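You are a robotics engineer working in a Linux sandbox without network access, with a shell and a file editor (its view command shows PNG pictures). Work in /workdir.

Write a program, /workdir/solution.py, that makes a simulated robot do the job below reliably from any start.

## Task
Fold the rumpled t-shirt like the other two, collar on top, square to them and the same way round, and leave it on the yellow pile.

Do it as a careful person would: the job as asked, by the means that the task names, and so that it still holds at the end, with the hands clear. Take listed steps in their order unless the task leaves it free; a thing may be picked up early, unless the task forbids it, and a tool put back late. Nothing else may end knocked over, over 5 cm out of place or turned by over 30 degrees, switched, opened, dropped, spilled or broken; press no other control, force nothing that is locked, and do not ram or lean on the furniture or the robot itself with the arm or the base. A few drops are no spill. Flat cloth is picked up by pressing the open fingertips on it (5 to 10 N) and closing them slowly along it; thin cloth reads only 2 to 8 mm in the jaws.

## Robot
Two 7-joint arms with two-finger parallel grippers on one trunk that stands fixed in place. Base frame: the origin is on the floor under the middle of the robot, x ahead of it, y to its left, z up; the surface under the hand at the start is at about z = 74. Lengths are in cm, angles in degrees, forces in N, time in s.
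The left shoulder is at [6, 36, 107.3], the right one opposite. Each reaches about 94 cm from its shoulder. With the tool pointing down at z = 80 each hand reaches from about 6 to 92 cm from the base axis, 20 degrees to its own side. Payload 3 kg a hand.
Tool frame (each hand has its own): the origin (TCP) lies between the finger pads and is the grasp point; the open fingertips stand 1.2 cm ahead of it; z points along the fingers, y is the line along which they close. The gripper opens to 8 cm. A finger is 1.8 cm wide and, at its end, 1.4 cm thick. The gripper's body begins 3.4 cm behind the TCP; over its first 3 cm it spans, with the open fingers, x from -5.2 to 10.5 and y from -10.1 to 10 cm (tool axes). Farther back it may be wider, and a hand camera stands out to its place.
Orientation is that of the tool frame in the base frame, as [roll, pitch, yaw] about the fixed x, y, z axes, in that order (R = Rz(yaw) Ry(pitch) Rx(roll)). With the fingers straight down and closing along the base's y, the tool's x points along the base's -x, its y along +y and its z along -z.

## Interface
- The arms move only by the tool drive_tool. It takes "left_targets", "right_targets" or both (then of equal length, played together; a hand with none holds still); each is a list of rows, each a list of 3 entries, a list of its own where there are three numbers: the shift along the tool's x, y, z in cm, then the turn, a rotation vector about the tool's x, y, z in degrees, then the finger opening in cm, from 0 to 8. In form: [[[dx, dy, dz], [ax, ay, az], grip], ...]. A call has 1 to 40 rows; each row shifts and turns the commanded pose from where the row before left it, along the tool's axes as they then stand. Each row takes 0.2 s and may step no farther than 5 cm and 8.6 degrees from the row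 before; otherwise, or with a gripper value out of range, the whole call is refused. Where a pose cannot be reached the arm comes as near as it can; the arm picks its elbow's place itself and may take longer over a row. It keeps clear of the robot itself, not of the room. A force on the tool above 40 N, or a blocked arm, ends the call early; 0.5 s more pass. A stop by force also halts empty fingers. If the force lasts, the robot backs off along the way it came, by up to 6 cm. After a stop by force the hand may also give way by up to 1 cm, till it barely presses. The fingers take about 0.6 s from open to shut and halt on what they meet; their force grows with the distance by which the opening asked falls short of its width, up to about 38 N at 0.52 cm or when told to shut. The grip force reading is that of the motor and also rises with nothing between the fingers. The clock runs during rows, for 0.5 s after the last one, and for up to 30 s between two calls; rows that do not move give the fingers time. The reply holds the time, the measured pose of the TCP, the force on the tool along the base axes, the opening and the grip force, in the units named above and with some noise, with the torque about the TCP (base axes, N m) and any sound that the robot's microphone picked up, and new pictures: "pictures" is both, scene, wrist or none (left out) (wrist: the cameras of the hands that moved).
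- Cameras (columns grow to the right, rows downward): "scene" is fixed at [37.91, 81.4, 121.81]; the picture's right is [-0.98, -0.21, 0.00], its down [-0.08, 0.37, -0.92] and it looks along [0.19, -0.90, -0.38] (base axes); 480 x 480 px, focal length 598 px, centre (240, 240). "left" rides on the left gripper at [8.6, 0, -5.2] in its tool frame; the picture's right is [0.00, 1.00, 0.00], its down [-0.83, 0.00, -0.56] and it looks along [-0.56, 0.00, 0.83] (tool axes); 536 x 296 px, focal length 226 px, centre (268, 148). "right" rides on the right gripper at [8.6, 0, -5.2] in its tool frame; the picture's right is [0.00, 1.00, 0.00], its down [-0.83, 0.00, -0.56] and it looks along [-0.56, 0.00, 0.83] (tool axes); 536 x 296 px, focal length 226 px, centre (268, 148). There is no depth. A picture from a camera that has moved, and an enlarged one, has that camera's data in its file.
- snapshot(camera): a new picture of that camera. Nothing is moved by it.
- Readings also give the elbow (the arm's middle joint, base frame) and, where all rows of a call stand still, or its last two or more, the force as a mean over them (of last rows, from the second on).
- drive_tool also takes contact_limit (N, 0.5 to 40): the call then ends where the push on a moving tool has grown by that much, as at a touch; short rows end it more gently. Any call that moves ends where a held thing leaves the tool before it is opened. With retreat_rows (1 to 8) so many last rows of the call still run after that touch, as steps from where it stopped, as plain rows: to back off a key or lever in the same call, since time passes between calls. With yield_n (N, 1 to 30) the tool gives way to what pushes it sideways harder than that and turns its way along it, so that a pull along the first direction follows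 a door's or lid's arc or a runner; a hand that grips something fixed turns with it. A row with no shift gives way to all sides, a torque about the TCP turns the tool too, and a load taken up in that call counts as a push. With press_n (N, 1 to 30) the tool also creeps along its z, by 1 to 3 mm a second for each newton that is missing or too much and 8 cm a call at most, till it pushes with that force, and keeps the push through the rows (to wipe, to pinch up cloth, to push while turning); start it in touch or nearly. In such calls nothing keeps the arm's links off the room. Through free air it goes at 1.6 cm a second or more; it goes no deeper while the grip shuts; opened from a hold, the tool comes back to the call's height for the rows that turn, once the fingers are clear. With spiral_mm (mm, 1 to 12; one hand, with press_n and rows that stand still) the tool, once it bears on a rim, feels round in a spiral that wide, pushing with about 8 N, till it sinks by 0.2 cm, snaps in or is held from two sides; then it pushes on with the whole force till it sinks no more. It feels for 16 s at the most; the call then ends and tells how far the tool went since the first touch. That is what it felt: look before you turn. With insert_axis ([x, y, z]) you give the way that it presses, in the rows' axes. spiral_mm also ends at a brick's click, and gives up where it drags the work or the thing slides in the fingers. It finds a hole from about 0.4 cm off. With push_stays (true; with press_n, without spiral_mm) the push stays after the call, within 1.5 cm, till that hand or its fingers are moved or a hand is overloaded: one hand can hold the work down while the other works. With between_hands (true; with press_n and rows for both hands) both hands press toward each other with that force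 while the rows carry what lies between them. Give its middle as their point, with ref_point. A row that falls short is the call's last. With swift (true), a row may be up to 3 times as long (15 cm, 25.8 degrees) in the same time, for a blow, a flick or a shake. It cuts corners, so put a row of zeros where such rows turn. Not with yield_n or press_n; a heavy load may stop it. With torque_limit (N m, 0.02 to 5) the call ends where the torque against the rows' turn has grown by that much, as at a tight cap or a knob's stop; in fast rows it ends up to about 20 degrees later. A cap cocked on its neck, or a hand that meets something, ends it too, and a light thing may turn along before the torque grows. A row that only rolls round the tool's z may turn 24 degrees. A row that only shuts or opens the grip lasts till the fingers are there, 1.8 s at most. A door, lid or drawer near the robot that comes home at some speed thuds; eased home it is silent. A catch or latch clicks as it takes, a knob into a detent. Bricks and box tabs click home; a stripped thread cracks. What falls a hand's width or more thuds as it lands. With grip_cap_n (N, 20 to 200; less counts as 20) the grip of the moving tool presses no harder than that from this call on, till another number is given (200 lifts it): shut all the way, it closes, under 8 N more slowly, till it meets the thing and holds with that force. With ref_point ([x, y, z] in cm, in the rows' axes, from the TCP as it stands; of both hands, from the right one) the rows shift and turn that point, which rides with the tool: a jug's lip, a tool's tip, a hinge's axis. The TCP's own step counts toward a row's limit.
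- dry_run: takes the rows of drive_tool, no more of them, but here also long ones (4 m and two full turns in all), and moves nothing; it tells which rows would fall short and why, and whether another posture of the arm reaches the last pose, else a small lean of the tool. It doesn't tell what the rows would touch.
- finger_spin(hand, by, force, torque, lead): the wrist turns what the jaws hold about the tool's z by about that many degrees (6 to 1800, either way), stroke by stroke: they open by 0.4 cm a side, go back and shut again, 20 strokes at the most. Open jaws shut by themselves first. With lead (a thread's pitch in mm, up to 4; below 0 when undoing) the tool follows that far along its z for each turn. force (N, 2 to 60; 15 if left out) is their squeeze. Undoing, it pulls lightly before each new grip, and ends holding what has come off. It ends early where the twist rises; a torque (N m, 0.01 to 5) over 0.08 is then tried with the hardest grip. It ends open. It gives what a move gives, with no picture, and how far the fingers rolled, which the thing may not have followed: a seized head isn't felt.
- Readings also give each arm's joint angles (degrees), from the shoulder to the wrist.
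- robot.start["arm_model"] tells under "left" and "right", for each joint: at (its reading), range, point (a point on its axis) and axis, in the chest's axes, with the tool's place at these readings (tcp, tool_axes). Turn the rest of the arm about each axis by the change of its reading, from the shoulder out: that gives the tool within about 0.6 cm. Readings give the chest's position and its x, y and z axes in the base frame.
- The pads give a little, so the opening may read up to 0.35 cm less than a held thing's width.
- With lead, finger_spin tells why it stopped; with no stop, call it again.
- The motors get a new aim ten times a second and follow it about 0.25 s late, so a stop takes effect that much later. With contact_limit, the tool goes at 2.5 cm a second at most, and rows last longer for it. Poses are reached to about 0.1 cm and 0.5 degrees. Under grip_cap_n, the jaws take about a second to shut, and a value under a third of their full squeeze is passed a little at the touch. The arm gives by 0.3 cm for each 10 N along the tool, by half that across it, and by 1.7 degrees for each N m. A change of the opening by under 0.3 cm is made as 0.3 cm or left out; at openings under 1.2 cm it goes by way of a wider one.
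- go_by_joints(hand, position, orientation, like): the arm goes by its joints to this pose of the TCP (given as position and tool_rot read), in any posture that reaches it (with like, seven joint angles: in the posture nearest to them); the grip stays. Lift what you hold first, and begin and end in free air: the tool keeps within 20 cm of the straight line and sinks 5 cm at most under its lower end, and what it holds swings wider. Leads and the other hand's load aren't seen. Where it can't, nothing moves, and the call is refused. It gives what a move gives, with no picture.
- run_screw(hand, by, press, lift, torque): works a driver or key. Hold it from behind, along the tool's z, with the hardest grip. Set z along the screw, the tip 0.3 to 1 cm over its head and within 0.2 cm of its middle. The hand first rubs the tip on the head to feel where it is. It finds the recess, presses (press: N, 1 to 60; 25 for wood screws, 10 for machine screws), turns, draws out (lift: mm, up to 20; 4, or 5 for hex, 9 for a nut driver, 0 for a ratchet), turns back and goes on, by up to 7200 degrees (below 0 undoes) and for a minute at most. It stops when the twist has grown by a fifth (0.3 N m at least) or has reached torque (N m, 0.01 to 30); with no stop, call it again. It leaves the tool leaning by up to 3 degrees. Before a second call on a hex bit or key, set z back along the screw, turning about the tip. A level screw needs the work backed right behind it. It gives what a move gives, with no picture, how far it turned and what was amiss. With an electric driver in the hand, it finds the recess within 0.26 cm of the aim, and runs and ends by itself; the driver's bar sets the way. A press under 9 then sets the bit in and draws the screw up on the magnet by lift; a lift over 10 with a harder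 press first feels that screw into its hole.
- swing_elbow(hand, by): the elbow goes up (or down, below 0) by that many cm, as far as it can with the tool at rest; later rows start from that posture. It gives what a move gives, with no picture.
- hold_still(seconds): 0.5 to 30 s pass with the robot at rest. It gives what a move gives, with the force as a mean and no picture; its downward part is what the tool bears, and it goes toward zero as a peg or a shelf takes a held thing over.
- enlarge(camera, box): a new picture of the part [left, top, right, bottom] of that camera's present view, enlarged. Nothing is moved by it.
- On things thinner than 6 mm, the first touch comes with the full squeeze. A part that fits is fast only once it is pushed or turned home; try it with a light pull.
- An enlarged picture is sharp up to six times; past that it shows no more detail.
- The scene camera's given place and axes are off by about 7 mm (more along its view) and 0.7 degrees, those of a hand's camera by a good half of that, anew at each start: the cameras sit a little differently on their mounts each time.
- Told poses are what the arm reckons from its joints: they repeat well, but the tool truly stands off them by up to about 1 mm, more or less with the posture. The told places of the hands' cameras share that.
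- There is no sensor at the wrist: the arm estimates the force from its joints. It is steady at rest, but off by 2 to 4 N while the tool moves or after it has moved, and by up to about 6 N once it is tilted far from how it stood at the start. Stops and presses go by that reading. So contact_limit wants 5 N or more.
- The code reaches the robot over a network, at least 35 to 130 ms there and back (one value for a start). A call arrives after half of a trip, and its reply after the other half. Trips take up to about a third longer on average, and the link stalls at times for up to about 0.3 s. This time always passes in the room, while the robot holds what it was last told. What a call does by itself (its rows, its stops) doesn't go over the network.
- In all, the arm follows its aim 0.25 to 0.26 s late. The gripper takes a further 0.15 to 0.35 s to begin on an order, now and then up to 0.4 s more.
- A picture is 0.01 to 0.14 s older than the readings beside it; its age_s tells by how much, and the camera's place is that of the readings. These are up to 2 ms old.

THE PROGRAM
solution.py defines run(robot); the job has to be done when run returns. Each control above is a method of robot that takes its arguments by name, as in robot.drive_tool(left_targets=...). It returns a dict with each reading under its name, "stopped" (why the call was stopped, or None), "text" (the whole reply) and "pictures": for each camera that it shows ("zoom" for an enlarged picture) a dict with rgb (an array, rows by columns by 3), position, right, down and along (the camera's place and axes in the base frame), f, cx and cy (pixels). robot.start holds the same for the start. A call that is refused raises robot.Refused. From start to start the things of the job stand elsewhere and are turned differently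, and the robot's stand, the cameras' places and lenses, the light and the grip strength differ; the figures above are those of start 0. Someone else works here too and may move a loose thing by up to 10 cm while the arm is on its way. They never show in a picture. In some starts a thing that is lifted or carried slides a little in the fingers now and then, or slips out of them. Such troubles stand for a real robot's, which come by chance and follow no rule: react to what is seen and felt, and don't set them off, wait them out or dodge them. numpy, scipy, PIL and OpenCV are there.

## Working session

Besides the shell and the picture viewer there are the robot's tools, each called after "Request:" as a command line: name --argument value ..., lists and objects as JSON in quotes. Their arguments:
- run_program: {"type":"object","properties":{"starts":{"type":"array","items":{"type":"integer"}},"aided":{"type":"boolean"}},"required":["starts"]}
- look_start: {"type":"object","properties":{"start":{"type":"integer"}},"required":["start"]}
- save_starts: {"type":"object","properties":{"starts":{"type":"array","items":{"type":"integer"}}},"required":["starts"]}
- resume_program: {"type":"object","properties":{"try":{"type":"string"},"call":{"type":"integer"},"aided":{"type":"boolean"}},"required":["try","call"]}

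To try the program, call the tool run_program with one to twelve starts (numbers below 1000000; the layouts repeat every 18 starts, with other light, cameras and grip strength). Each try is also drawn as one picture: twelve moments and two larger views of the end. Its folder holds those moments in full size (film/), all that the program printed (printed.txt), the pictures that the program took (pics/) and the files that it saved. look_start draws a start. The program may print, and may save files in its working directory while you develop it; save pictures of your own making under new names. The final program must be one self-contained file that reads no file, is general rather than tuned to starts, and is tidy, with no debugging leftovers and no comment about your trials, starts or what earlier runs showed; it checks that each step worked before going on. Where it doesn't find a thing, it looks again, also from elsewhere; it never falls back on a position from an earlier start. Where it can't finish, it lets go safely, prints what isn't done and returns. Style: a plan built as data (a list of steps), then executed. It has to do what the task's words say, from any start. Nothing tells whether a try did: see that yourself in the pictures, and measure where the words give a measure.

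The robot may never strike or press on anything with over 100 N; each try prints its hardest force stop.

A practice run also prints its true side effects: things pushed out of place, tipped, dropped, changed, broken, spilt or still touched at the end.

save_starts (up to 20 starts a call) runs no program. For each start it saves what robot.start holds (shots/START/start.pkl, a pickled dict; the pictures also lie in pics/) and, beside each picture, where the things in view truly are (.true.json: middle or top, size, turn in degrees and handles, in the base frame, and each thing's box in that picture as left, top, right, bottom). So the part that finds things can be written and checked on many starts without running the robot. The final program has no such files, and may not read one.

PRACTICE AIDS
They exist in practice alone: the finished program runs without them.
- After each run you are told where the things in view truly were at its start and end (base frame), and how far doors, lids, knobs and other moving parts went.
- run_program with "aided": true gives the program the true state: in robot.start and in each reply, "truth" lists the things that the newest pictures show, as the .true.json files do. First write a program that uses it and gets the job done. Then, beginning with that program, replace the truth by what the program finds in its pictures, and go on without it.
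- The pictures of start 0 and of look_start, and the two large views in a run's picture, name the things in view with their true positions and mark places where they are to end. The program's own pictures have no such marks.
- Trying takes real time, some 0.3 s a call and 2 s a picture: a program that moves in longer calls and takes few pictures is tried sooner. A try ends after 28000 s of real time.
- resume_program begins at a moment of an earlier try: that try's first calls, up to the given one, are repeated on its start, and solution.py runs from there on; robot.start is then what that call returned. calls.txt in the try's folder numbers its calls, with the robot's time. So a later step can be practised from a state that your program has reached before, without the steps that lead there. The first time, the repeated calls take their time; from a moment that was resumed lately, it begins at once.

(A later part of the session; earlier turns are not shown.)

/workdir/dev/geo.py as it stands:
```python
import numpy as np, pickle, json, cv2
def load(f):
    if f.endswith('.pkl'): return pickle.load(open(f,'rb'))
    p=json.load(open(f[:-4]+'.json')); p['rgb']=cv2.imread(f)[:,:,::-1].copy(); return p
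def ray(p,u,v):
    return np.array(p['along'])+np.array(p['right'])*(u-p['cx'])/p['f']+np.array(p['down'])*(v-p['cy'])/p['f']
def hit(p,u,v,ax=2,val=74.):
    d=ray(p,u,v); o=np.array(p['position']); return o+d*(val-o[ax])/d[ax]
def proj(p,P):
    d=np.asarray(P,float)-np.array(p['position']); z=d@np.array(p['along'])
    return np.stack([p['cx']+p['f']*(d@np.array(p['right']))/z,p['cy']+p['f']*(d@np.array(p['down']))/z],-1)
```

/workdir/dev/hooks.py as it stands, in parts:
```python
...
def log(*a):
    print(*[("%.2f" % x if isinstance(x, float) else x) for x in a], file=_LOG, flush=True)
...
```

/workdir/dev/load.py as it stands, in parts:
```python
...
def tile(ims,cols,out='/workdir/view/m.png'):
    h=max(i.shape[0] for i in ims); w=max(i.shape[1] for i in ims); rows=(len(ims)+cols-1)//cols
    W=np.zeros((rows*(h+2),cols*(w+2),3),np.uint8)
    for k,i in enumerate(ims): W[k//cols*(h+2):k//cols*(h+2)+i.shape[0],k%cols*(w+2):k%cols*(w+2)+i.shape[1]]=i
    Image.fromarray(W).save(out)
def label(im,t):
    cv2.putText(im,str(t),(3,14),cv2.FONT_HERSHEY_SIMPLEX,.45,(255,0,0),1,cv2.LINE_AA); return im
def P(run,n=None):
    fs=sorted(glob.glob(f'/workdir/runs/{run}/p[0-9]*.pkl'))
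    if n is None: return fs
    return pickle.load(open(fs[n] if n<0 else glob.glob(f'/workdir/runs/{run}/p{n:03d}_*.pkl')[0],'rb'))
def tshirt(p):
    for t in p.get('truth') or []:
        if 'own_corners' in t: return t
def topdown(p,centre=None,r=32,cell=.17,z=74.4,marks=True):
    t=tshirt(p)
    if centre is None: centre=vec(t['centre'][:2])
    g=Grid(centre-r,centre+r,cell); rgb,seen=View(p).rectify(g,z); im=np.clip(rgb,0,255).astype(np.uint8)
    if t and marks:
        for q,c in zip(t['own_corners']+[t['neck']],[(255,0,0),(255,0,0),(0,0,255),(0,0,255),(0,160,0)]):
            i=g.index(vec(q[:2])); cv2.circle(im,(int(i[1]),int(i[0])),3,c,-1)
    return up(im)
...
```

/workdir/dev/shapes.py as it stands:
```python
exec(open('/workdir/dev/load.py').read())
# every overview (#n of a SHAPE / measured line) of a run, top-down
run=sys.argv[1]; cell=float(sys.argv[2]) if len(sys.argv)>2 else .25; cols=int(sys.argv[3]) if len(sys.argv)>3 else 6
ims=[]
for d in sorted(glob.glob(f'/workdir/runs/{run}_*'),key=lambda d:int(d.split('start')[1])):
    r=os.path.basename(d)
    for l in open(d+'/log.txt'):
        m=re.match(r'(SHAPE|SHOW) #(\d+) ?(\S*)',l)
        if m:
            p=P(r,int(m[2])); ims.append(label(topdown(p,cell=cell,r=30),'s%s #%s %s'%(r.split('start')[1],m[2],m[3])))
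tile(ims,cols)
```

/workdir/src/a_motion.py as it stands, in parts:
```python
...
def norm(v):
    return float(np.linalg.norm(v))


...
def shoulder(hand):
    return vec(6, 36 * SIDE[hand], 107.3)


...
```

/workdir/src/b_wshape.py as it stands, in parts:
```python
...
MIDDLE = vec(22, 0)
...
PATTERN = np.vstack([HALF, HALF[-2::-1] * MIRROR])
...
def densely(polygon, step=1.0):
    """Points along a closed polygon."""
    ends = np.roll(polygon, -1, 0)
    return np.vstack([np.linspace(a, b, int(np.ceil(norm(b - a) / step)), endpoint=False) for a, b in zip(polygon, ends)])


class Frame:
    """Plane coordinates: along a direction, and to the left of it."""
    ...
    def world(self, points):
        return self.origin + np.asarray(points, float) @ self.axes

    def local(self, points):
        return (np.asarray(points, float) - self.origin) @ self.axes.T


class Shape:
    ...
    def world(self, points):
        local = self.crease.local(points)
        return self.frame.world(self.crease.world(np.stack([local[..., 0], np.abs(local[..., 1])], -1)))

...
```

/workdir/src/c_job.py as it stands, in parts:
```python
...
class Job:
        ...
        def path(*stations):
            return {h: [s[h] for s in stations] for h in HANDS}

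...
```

View /workdir/runs/022_start0/film.png

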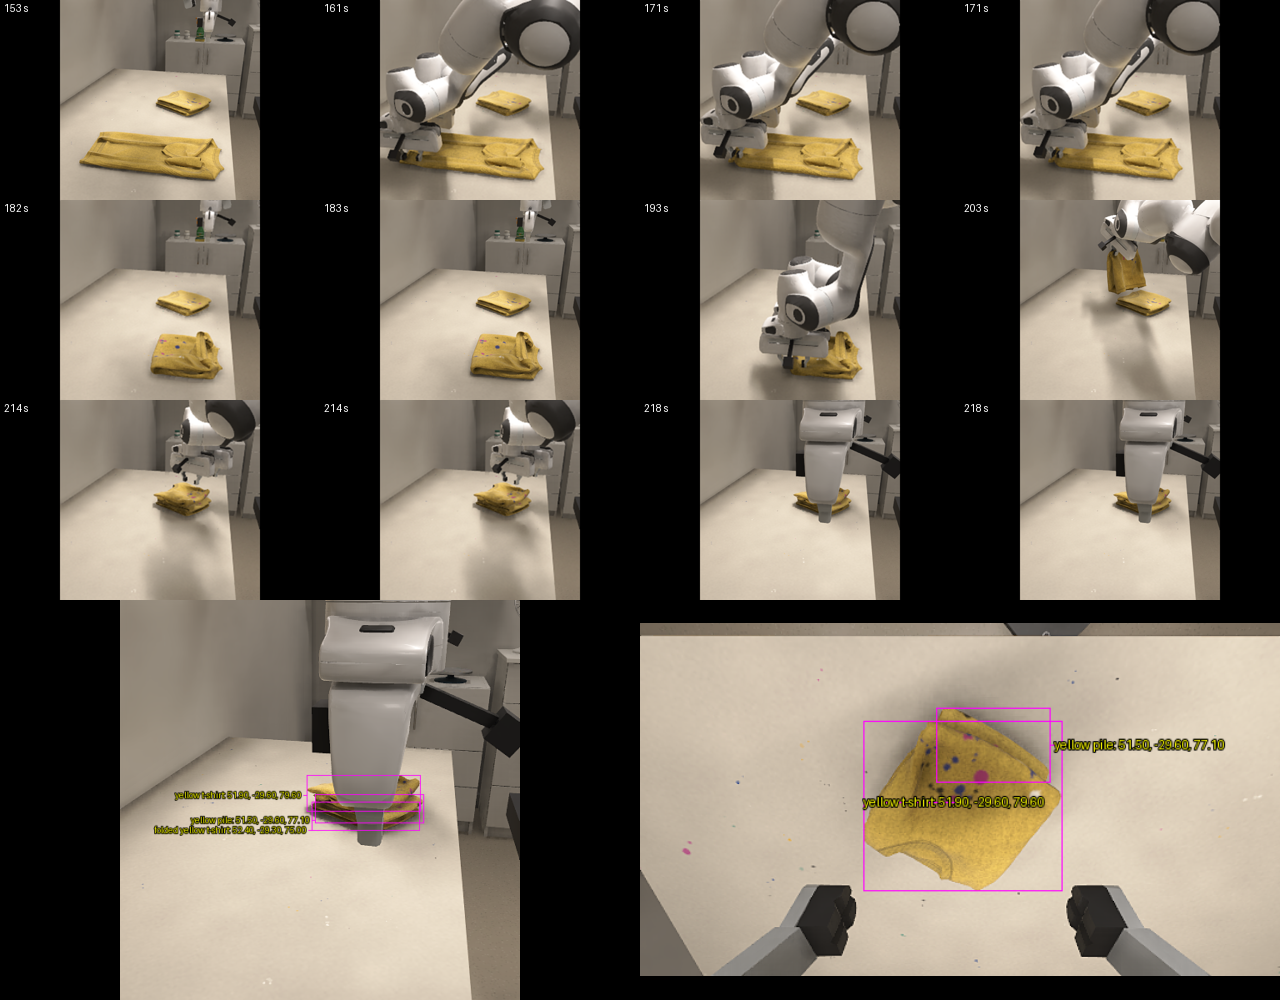

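```bash
cd /workdir
grep -h -r "^survey" runs/*/log.txt /dev/null -H | sed 's/runs.//; s/.log.txt//' | cut -c1-150 | sort -t t -k3 -n | head -50; ls runs/006_start1; head -c 600 runs/006_start1/printed.txt
```

```text
007_start0:survey 30.00 -86.20 44.60 (array([ 51.6, -29. ]), array([18.2, 21.9]), array([-0.9,  0.5])) [np.float64(0.9346224177348661), np.float64(0.7
011_start0:survey 30.00 -86.20 44.60 (array([ 51.6, -29. ]), array([18.2, 21.9]), array([-0.9,  0.5])) [np.float64(0.9349922078534431), np.float64(0.7
007_start1:survey 30.00 -76.60 54.20 (array([ 54.7, -22.2]), array([18.3, 21.8]), array([0.9, 0.5])) [np.float64(0.9368943954074634), np.float64(0.762
011_start1:survey 30.40 -76.60 54.20 (array([ 54.8, -22.2]), array([18.4, 21.8]), array([0.9, 0.5])) [np.float64(0.9324845426294931), np.float64(0.764
011_start2:survey 34.80 -90.20 40.20 (array([ 63.2, -37.4]), array([18.9, 21.6]), array([0.8, 0.5])) [np.float64(0.940470444174325), np.float64(0.7502
007_start3:survey 35.60 -95.00 9.80 (array([ 56.5, -65.6]), array([20.1, 21.7]), array([0.9, 0.4])) [np.float64(0.9384773905824733), np.float64(0.6336
007_start4:survey 39.20 -87.80 45.00 (array([ 59.8, -36.3]), array([19.2, 22.2]), array([0.9, 0.5])) [np.float64(0.9390269766288152), np.float64(0.749
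011_start4:survey 40.00 -87.80 45.00 (array([ 60. , -36.4]), array([19.1, 22.1]), array([0.9, 0.5])) [np.float64(0.9397557945682857), np.float64(0.750
007_start5:survey 26.40 -90.60 39.40 (array([ 51.9, -33.5]), array([18.4, 21.9]), array([1. , 0.1])) [np.float64(0.9356738689162306), np.float64(0.755
011_start6:survey 30.00 -77.00 53.80 (array([ 57. , -17.9]), array([18.4, 22.1]), array([-1. ,  0.3])) [np.float64(0.923150138191539), np.float64(0.74
007_start7:survey 35.20 -71.40 59.00 (array([ 60.9, -20.1]), array([18.1, 21.6]), array([0.9, 0.4])) [np.float64(0.9379379972395372), np.float64(0.669
007_start8:survey 40.40 -81.00 48.60 (array([ 62.9, -21.3]), array([18. , 21.7]), array([1. , 0.2])) [np.float64(0.9401422151412929), np.float64(0.743
011_start8:survey 40.40 -81.00 49.00 (array([ 62.9, -21.3]), array([18. , 21.7]), array([1. , 0.2])) [np.float64(0.9410616696304287), np.float64(0.742
011_start9:survey 40.40 -86.60 43.80 (array([ 65.1, -30.9]), array([18.4, 21.9]), array([1. , 0.1])) [np.float64(0.9400551262374549), np.float64(0.754
007_start10:survey 29.60 -93.00 35.00 (array([ 56.4, -42.8]), array([18.8, 21.9]), array([1. , 0.1])) [np.float64(0.934737506370161), np.float64(0.759
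011_start10:survey 29.60 -93.40 35.40 (array([ 56.3, -42.7]), array([18.7, 21.8]), array([1. , 0.1])) [np.float64(0.9441880641502952), np.float64(0.75
007_start11:survey 44.80 -81.40 49.40 (array([ 66.3, -28.6]), array([18.6, 22.1]), array([0.9, 0.4])) [np.float64(0.938864666285869), np.float64(0.746
011_start11:survey 45.60 -81.40 49.40 (array([ 66.3, -28.7]), array([18.7, 21.9]), array([0.9, 0.4])) [np.float64(0.9399347469920158), np.float64(0.75
007_start14:survey 24.80 -77.00 54.60 (array([ 47.7, -18.6]), array([18.2, 21.8]), array([0.9, 0.4])) [np.float64(0.9393371627154298), np.float64(0.75
011_start14:survey 24.80 -77.00 54.60 (array([ 47.7, -18.7]), array([18.2, 21.8]), array([0.9, 0.4])) [np.float64(0.9377535180764517), np.float64(0.75
007_start15:survey 45.60 -91.40 39.40 (array([ 65. , -33.2]), array([18.3, 22.3]), array([-1. ,  0.1])) [np.float64(0.9351674478866491), np.float64(0.
011_start15:survey 45.60 -91.40 39.40 (array([ 65. , -33.2]), array([18.3, 22.3]), array([-1. ,  0.1])) [np.float64(0.9351674478866491), np.float64(0.
007_start16:survey 30.00 -91.40 39.80 (array([ 48.1, -40.8]), array([18.9, 22.2]), array([0.9, 0.4])) [np.float64(0.9378110798950849), np.float64(0.75
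011_start16:survey 30.00 -91.40 39.80 (array([ 48.1, -40.8]), array([18.9, 22.2]), array([0.9, 0.4])) [np.float64(0.9378110798950849), np.float64(0.75
calls.txt
film
film.png
pics
printed.txt
solution.py
```

```bash
cd /workdir; cat >> dev/load.py <<'E'
# layout: near, right, left, pile x, y, collar direction
LAY={0:(30,-86,44.6,51.5,-29.6,-31),1:(30.2,-76.6,54.2,55,-22.1,29),2:(34.8,-90,40.2,64,-38.4,33),3:(35.6,-120,9.8,56.5,-65.6,24),4:(39.6,-88,45,60.7,-36.2,28),5:(26.4,-90.6,39.4,51.3,-34,5),
6:(30,-77,53.8,57.4,-18.3,-16),7:(35.2,-71,59,61.3,-20,24),8:(40.4,-81,49,63.2,-21.7,10),9:(40.4,-86,43.8,65.7,-31.3,5),10:(29.6,-93,35.2,57.6,-43.6,4),11:(45.2,-81,49.4,66.8,-29,22),
14:(24.8,-77,54.6,48,-18.6,21),15:(45.6,-91,39.4,65.5,-33.6,-8),16:(30,-91,39.8,48.5,-40.6,23),17:(45,-88,42,67.1,-31.2,4)}
E
cat > dev/t1.py <<'E'
exec(open('/workdir/dev/load.py').read())
def dist(h,p): return norm(p-shoulder(h)[:2])
for s,(near,right,left,px,py,pa) in LAY.items():
    pf=Frame((px,py),pa)
    for angles in ([0],range(-60,61,5)):
      best=[]
      for a in angles:
        for x in np.arange(near+14,near+30,1.0):
          for y in np.arange(-45,40,1.0):
            f=Frame((x,y),a+180); W=lambda p: f.world(np.array(p,float)-MIDDLE)
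            rim=W(densely(PATTERN,2)); loc=np.abs(pf.local(rim))-(11.5,9.5)
            clear=np.linalg.norm(np.maximum(loc,0),axis=1).min()
            if clear<3 or rim[:,1].max()>left-1 or rim[:,0].min()<near-2: continue
            r=[]
            for side in (1,-1):
                c,k=W((1.8,15*side)),W((31,24*side))
                r.append(min(max(dist('left',c),dist('right',k)),max(dist('right',c),dist('left',k))))
            r.append(max(dist('left',W((2,-7))),dist('right',W((2,7)))))
            best.append((max(r)+abs(a)*.02,a,x,y,r))
      b=min(best,key=lambda b:b[0]); print(s,'near',near,'a',b[1],'mid %.0f %.0f'%b[2:4],np.array(b[4]),end=' | ')
    print()
E
python3 dev/t1.py
```

```text
0 near 30 a 0 mid 49 9 [70.  76.9 73.6] | 0 near 30 a -15 mid 49 3 [61.7 76.2 71.4] | 
1 near 30.2 a 0 mid 49 11 [71.  78.8 74.8] | 1 near 30.2 a 5 mid 49 12 [73.4 78.1 76.8] | 
2 near 34.8 a 0 mid 54 0 [71.5 71.5 73.7] | 2 near 34.8 a 0 mid 54 0 [71.5 71.5 73.7] | 
3 near 35.6 a 0 mid 55 -17 [86.6 76.7 82.6] | 3 near 35.6 a -5 mid 55 -18 [85.8 76.7 84.6] | 
4 near 39.6 a 0 mid 59 0 [75.8 75.8 78.2] | 4 near 39.6 a 0 mid 59 0 [75.8 75.8 78.2] | 
5 near 26.4 a 0 mid 45 2 [65.5 69.1 67. ] | 5 near 26.4 a -5 mid 45 0 [65.6 68.9 67.4] | 
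6 near 30 a 0 mid 49 17 [71.8 84.2 78. ] | 6 near 30 a -15 mid 51 -14 [77.  75.2 82. ] | 
7 near 35.2 a 0 mid 54 13 [76.4 82.9 80.1] | 7 near 35.2 a 5 mid 54 14 [78. 82. 82.] | 
8 near 40.4 a 0 mid 59 15 [81.9 87.2 85.6] | 8 near 40.4 a 0 mid 59 15 [81.9 87.2 85.6] | 
9 near 40.4 a 0 mid 59 4 [77.7 77.9 80.5] | 9 near 40.4 a -5 mid 59 3 [75.6 78.9 79. ] | 
10 near 29.6 a 0 mid 49 0 [68.8 68.8 69. ] | 10 near 29.6 a 0 mid 49 0 [68.8 68.8 69. ] | 
11 near 45.2 a 0 mid 64 6 [82.9 82.3 85.7] | 11 near 45.2 a -5 mid 64 4 [80.5 82.6 83.6] | 
14 near 24.8 a 0 mid 44 16 [67.7 81.3 73.3] | 14 near 24.8 a 15 mid 44 20 [66.2 80.2 80.2] | 
15 near 45.6 a 0 mid 65 6 [83.3 82.6 86. ] | 15 near 45.6 a -5 mid 65 4 [80.8 82.8 84. ] | 
16 near 30 a 0 mid 49 0 [69.  69.  69.4] | 16 near 30 a 0 mid 49 0 [69.  69.  69.4] | 
17 near 45 a 0 mid 64 6 [82.7 82.2 85.5] | 17 near 45 a -5 mid 64 4 [80.3 82.5 83.4] | 
```

```bash
cd /workdir; grep -h -r "!!" runs/0{07,11}*/log.txt | cut -c1-220 | sed 's/#[0-9]* //' | sort | uniq -c | sort -rn | head -12; grep -h "^length" runs/0{07,11}*/log.txt | awk '{printf "%s ",$2}'; echo; cat > dev/t1.py <<'E'
exec(open('/workdir/dev/load.py').read())
ims=[]; keep=[]
for d in sorted(glob.glob('/workdir/runs/007_*')+glob.glob('/workdir/runs/011_*')):
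    r=os.path.basename(d); L=open(d+'/log.txt').read()
    ns=[int(x) for x in re.findall(r'TRUE #(\d+)',L)]
    m=re.search(r'SHAPE #(\d+)',L)
    n=int(m[1]) if m else None
    if n is None:
        c=[f for f in P(r) if 'scene' not in f]
        hi=[f for f in c if pickle.load(open(f,'rb'))['position'][2]>120 and int(os.path.basename(f)[1:4])>20]
        if not hi: continue
        n=int(os.path.basename(hi[0])[1:4])
    p=P(r,n)
    if not tshirt(p): continue
    keep.append((r,n)); ims.append(label(topdown(p,cell=.2,r=31),r+' '+' '.join(re.findall(r'^length (\S+)',L,re.M))))
tile(ims,6); pickle.dump(keep,open('/workdir/dev/diag.pkl','wb')); print(keep)
E
python3 dev/t1.py
```

```text
      1    !! ['stopped in row 5 (left hand): the held thing left the tool; the commanded pose is now the measured one']
      1    !! ['stopped in row 4 (right hand): the force on the tool passed its limit at 40 N (the readings are from after the stop); the commanded pose is now the measured one']
      1    !! ['stopped in row 3 (right hand): the force on the tool passed its limit at 40 N (the readings are from after the stop); the commanded pose is now the measured one']
36.00 49.00 37.75 49.00 36.75 49.50 37.50 50.50 36.00 48.00 36.75 50.00 32.25 46.00 37.25 36.00 46.25 44.25 38.50 37.25 48.75 36.00 47.75 37.00 48.50 37.25 49.50 35.25 47.50 35.75 47.75 28.75 46.25 35.75 45.75 37.50 45.50 35.75 49.75 35.00 49.50 31.00 48.00 34.50 46.00 
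[('007_start0', 41), ('007_start1', 41), ('007_start10', 41), ('007_start11', 41), ('007_start14', 41), ('007_start15', 41), ('007_start3', 41), ('007_start5', 41), ('007_start7', 41), ('007_start8', 41), ('011_start0', 33), ('011_start1', 34), ('011_start10', 34), ('011_start11', 34), ('011_start14', 34), ('011_start15', 32), ('011_start16', 34), ('011_start2', 34), ('011_start4', 33), ('011_start6', 34), ('011_start8', 32), ('011_start9', 34)]
```

View /workdir/view/m.png

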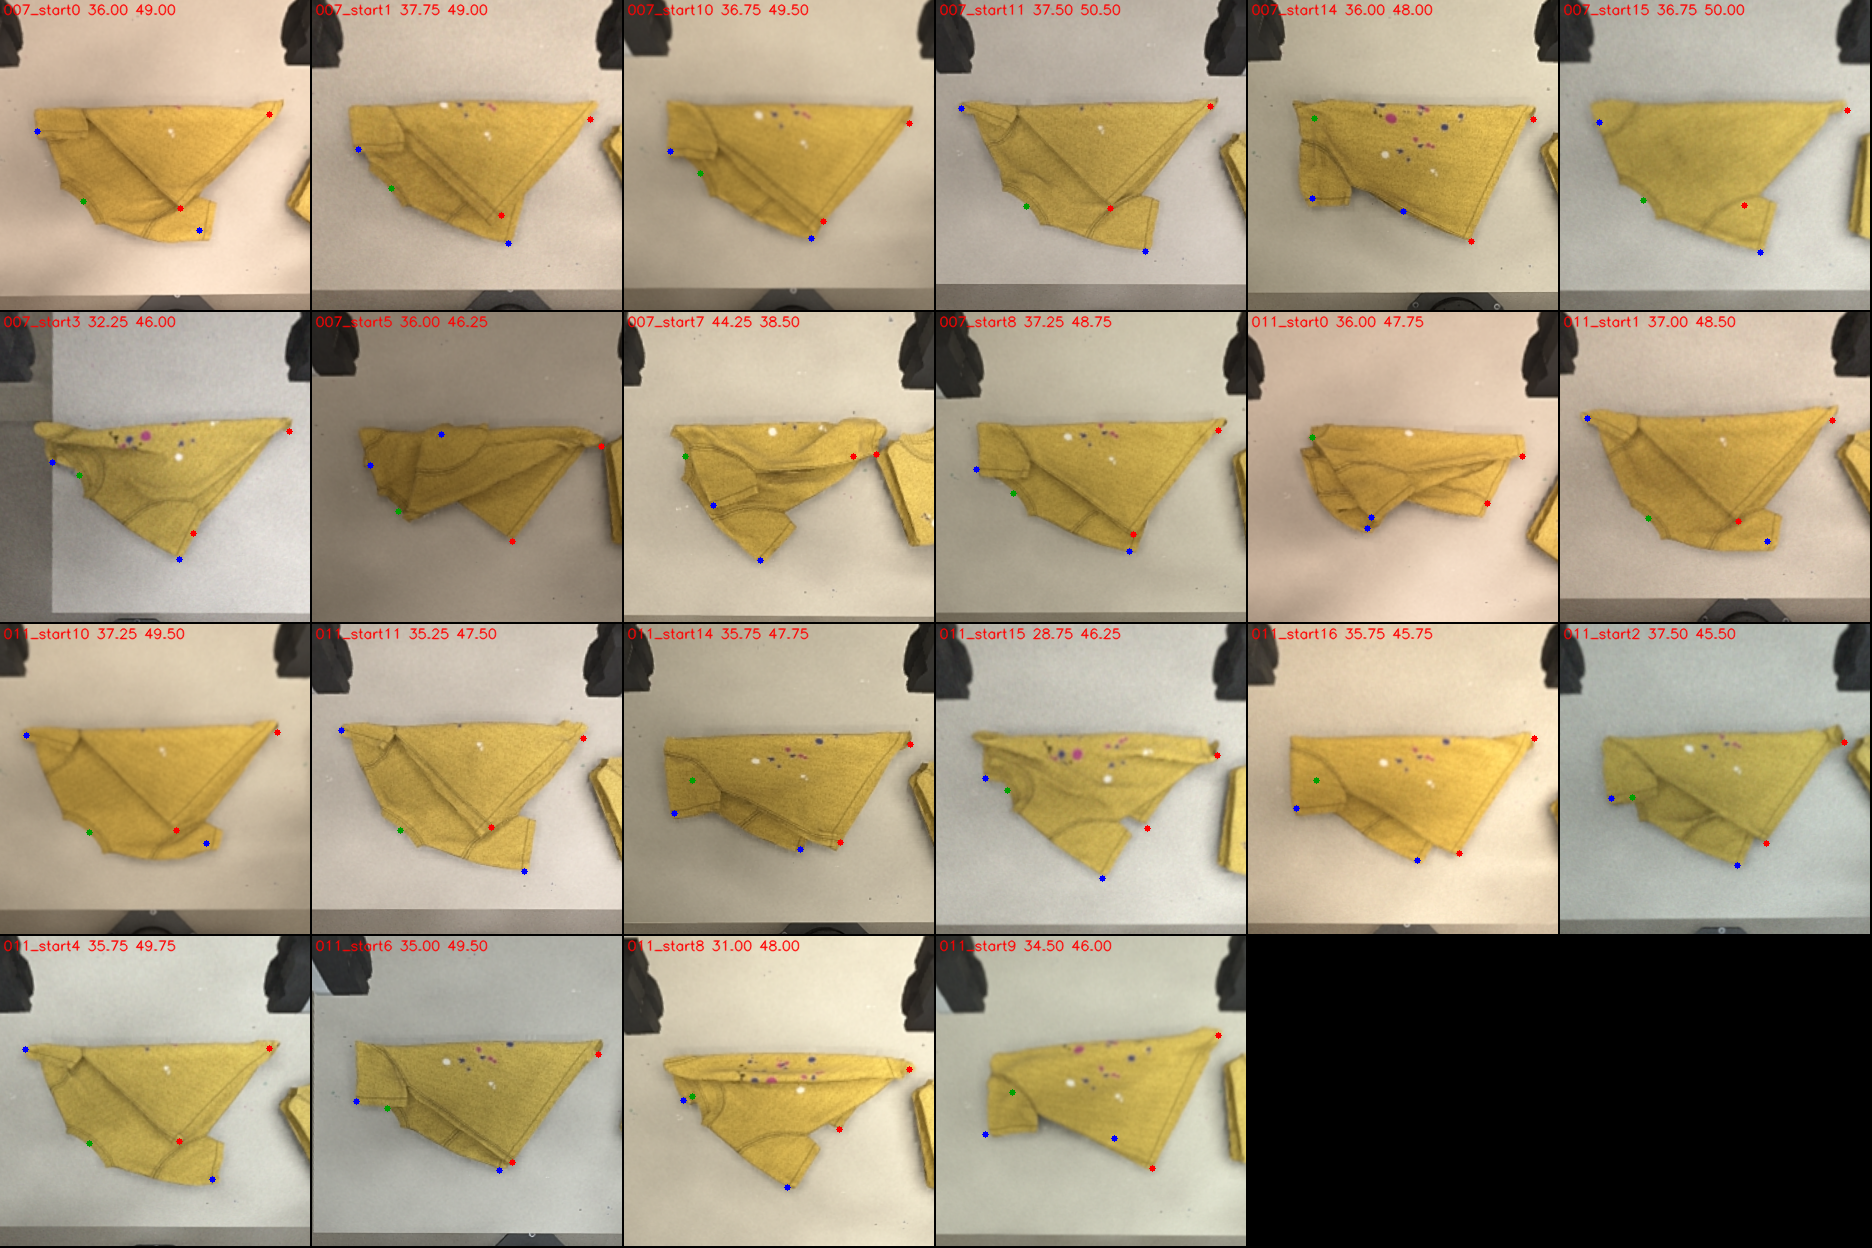

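```bash
cd /workdir; python3 dev/shapes.py 011 0.22 7; grep -h "choice" runs/011_start{1,10,11,14,4,6}/log.txt | cut -c1-330; grep -l "left the tool" runs/*/log.txt
```

```text
choice ({'left': (array([41.7,  5. ]), -42.81476081202342), 'right': (array([66.8, -7. ]), 137.18523918797658)}, {'left': array([30.3, 22. ]), 'right': array([ 3.7, 13.8])}, array([0., 1.]))
choice None
    if choice is None or i == 2: raise Setback("no holds")
choice ({'left': (array([42. , -3.9]), -44.300423345107816), 'right': (array([ 66.6, -22.8]), 135.69957665489218)}, {'left': array([ 33.5, -18.2]), 'right': array([  2.7, -14.6])}, array([ 0., -1.]))
    job.lay_flat(*choice)
choice ({'left': (array([57.1,  7.4]), -42.92362593474303), 'right': (array([ 81.4, -14.8]), 137.07637406525697)}, {'left': array([37., 14.]), 'right': array([ 4.1, 13.7])}, array([0., 1.]))
choice None
    if choice is None or i == 2: raise Setback("no holds")
choice None
    if choice is None or i == 2: raise Setback("no holds")
choice ({'left': (array([50.6, -9.2]), -42.09159183016919), 'right': (array([ 75.6, -21.6]), 137.9084081698308)}, {'left': array([ 30.3, -22. ]), 'right': array([  3.4, -14.4])}, array([ 0., -1.]))
choice None
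    if choice is None or i == 2: raise Setback("no holds")
choice ({'left': (array([48.4, 26.2]), -52.450762761958856), 'right': (array([67.6, -1.8]), 127.54923723804114)}, {'left': array([ 37., -14.]), 'right': array([  3.1, -15.8])}, array([ 0., -1.]))
    job.lay_flat(*choice)
runs/007_start16/log.txt
```

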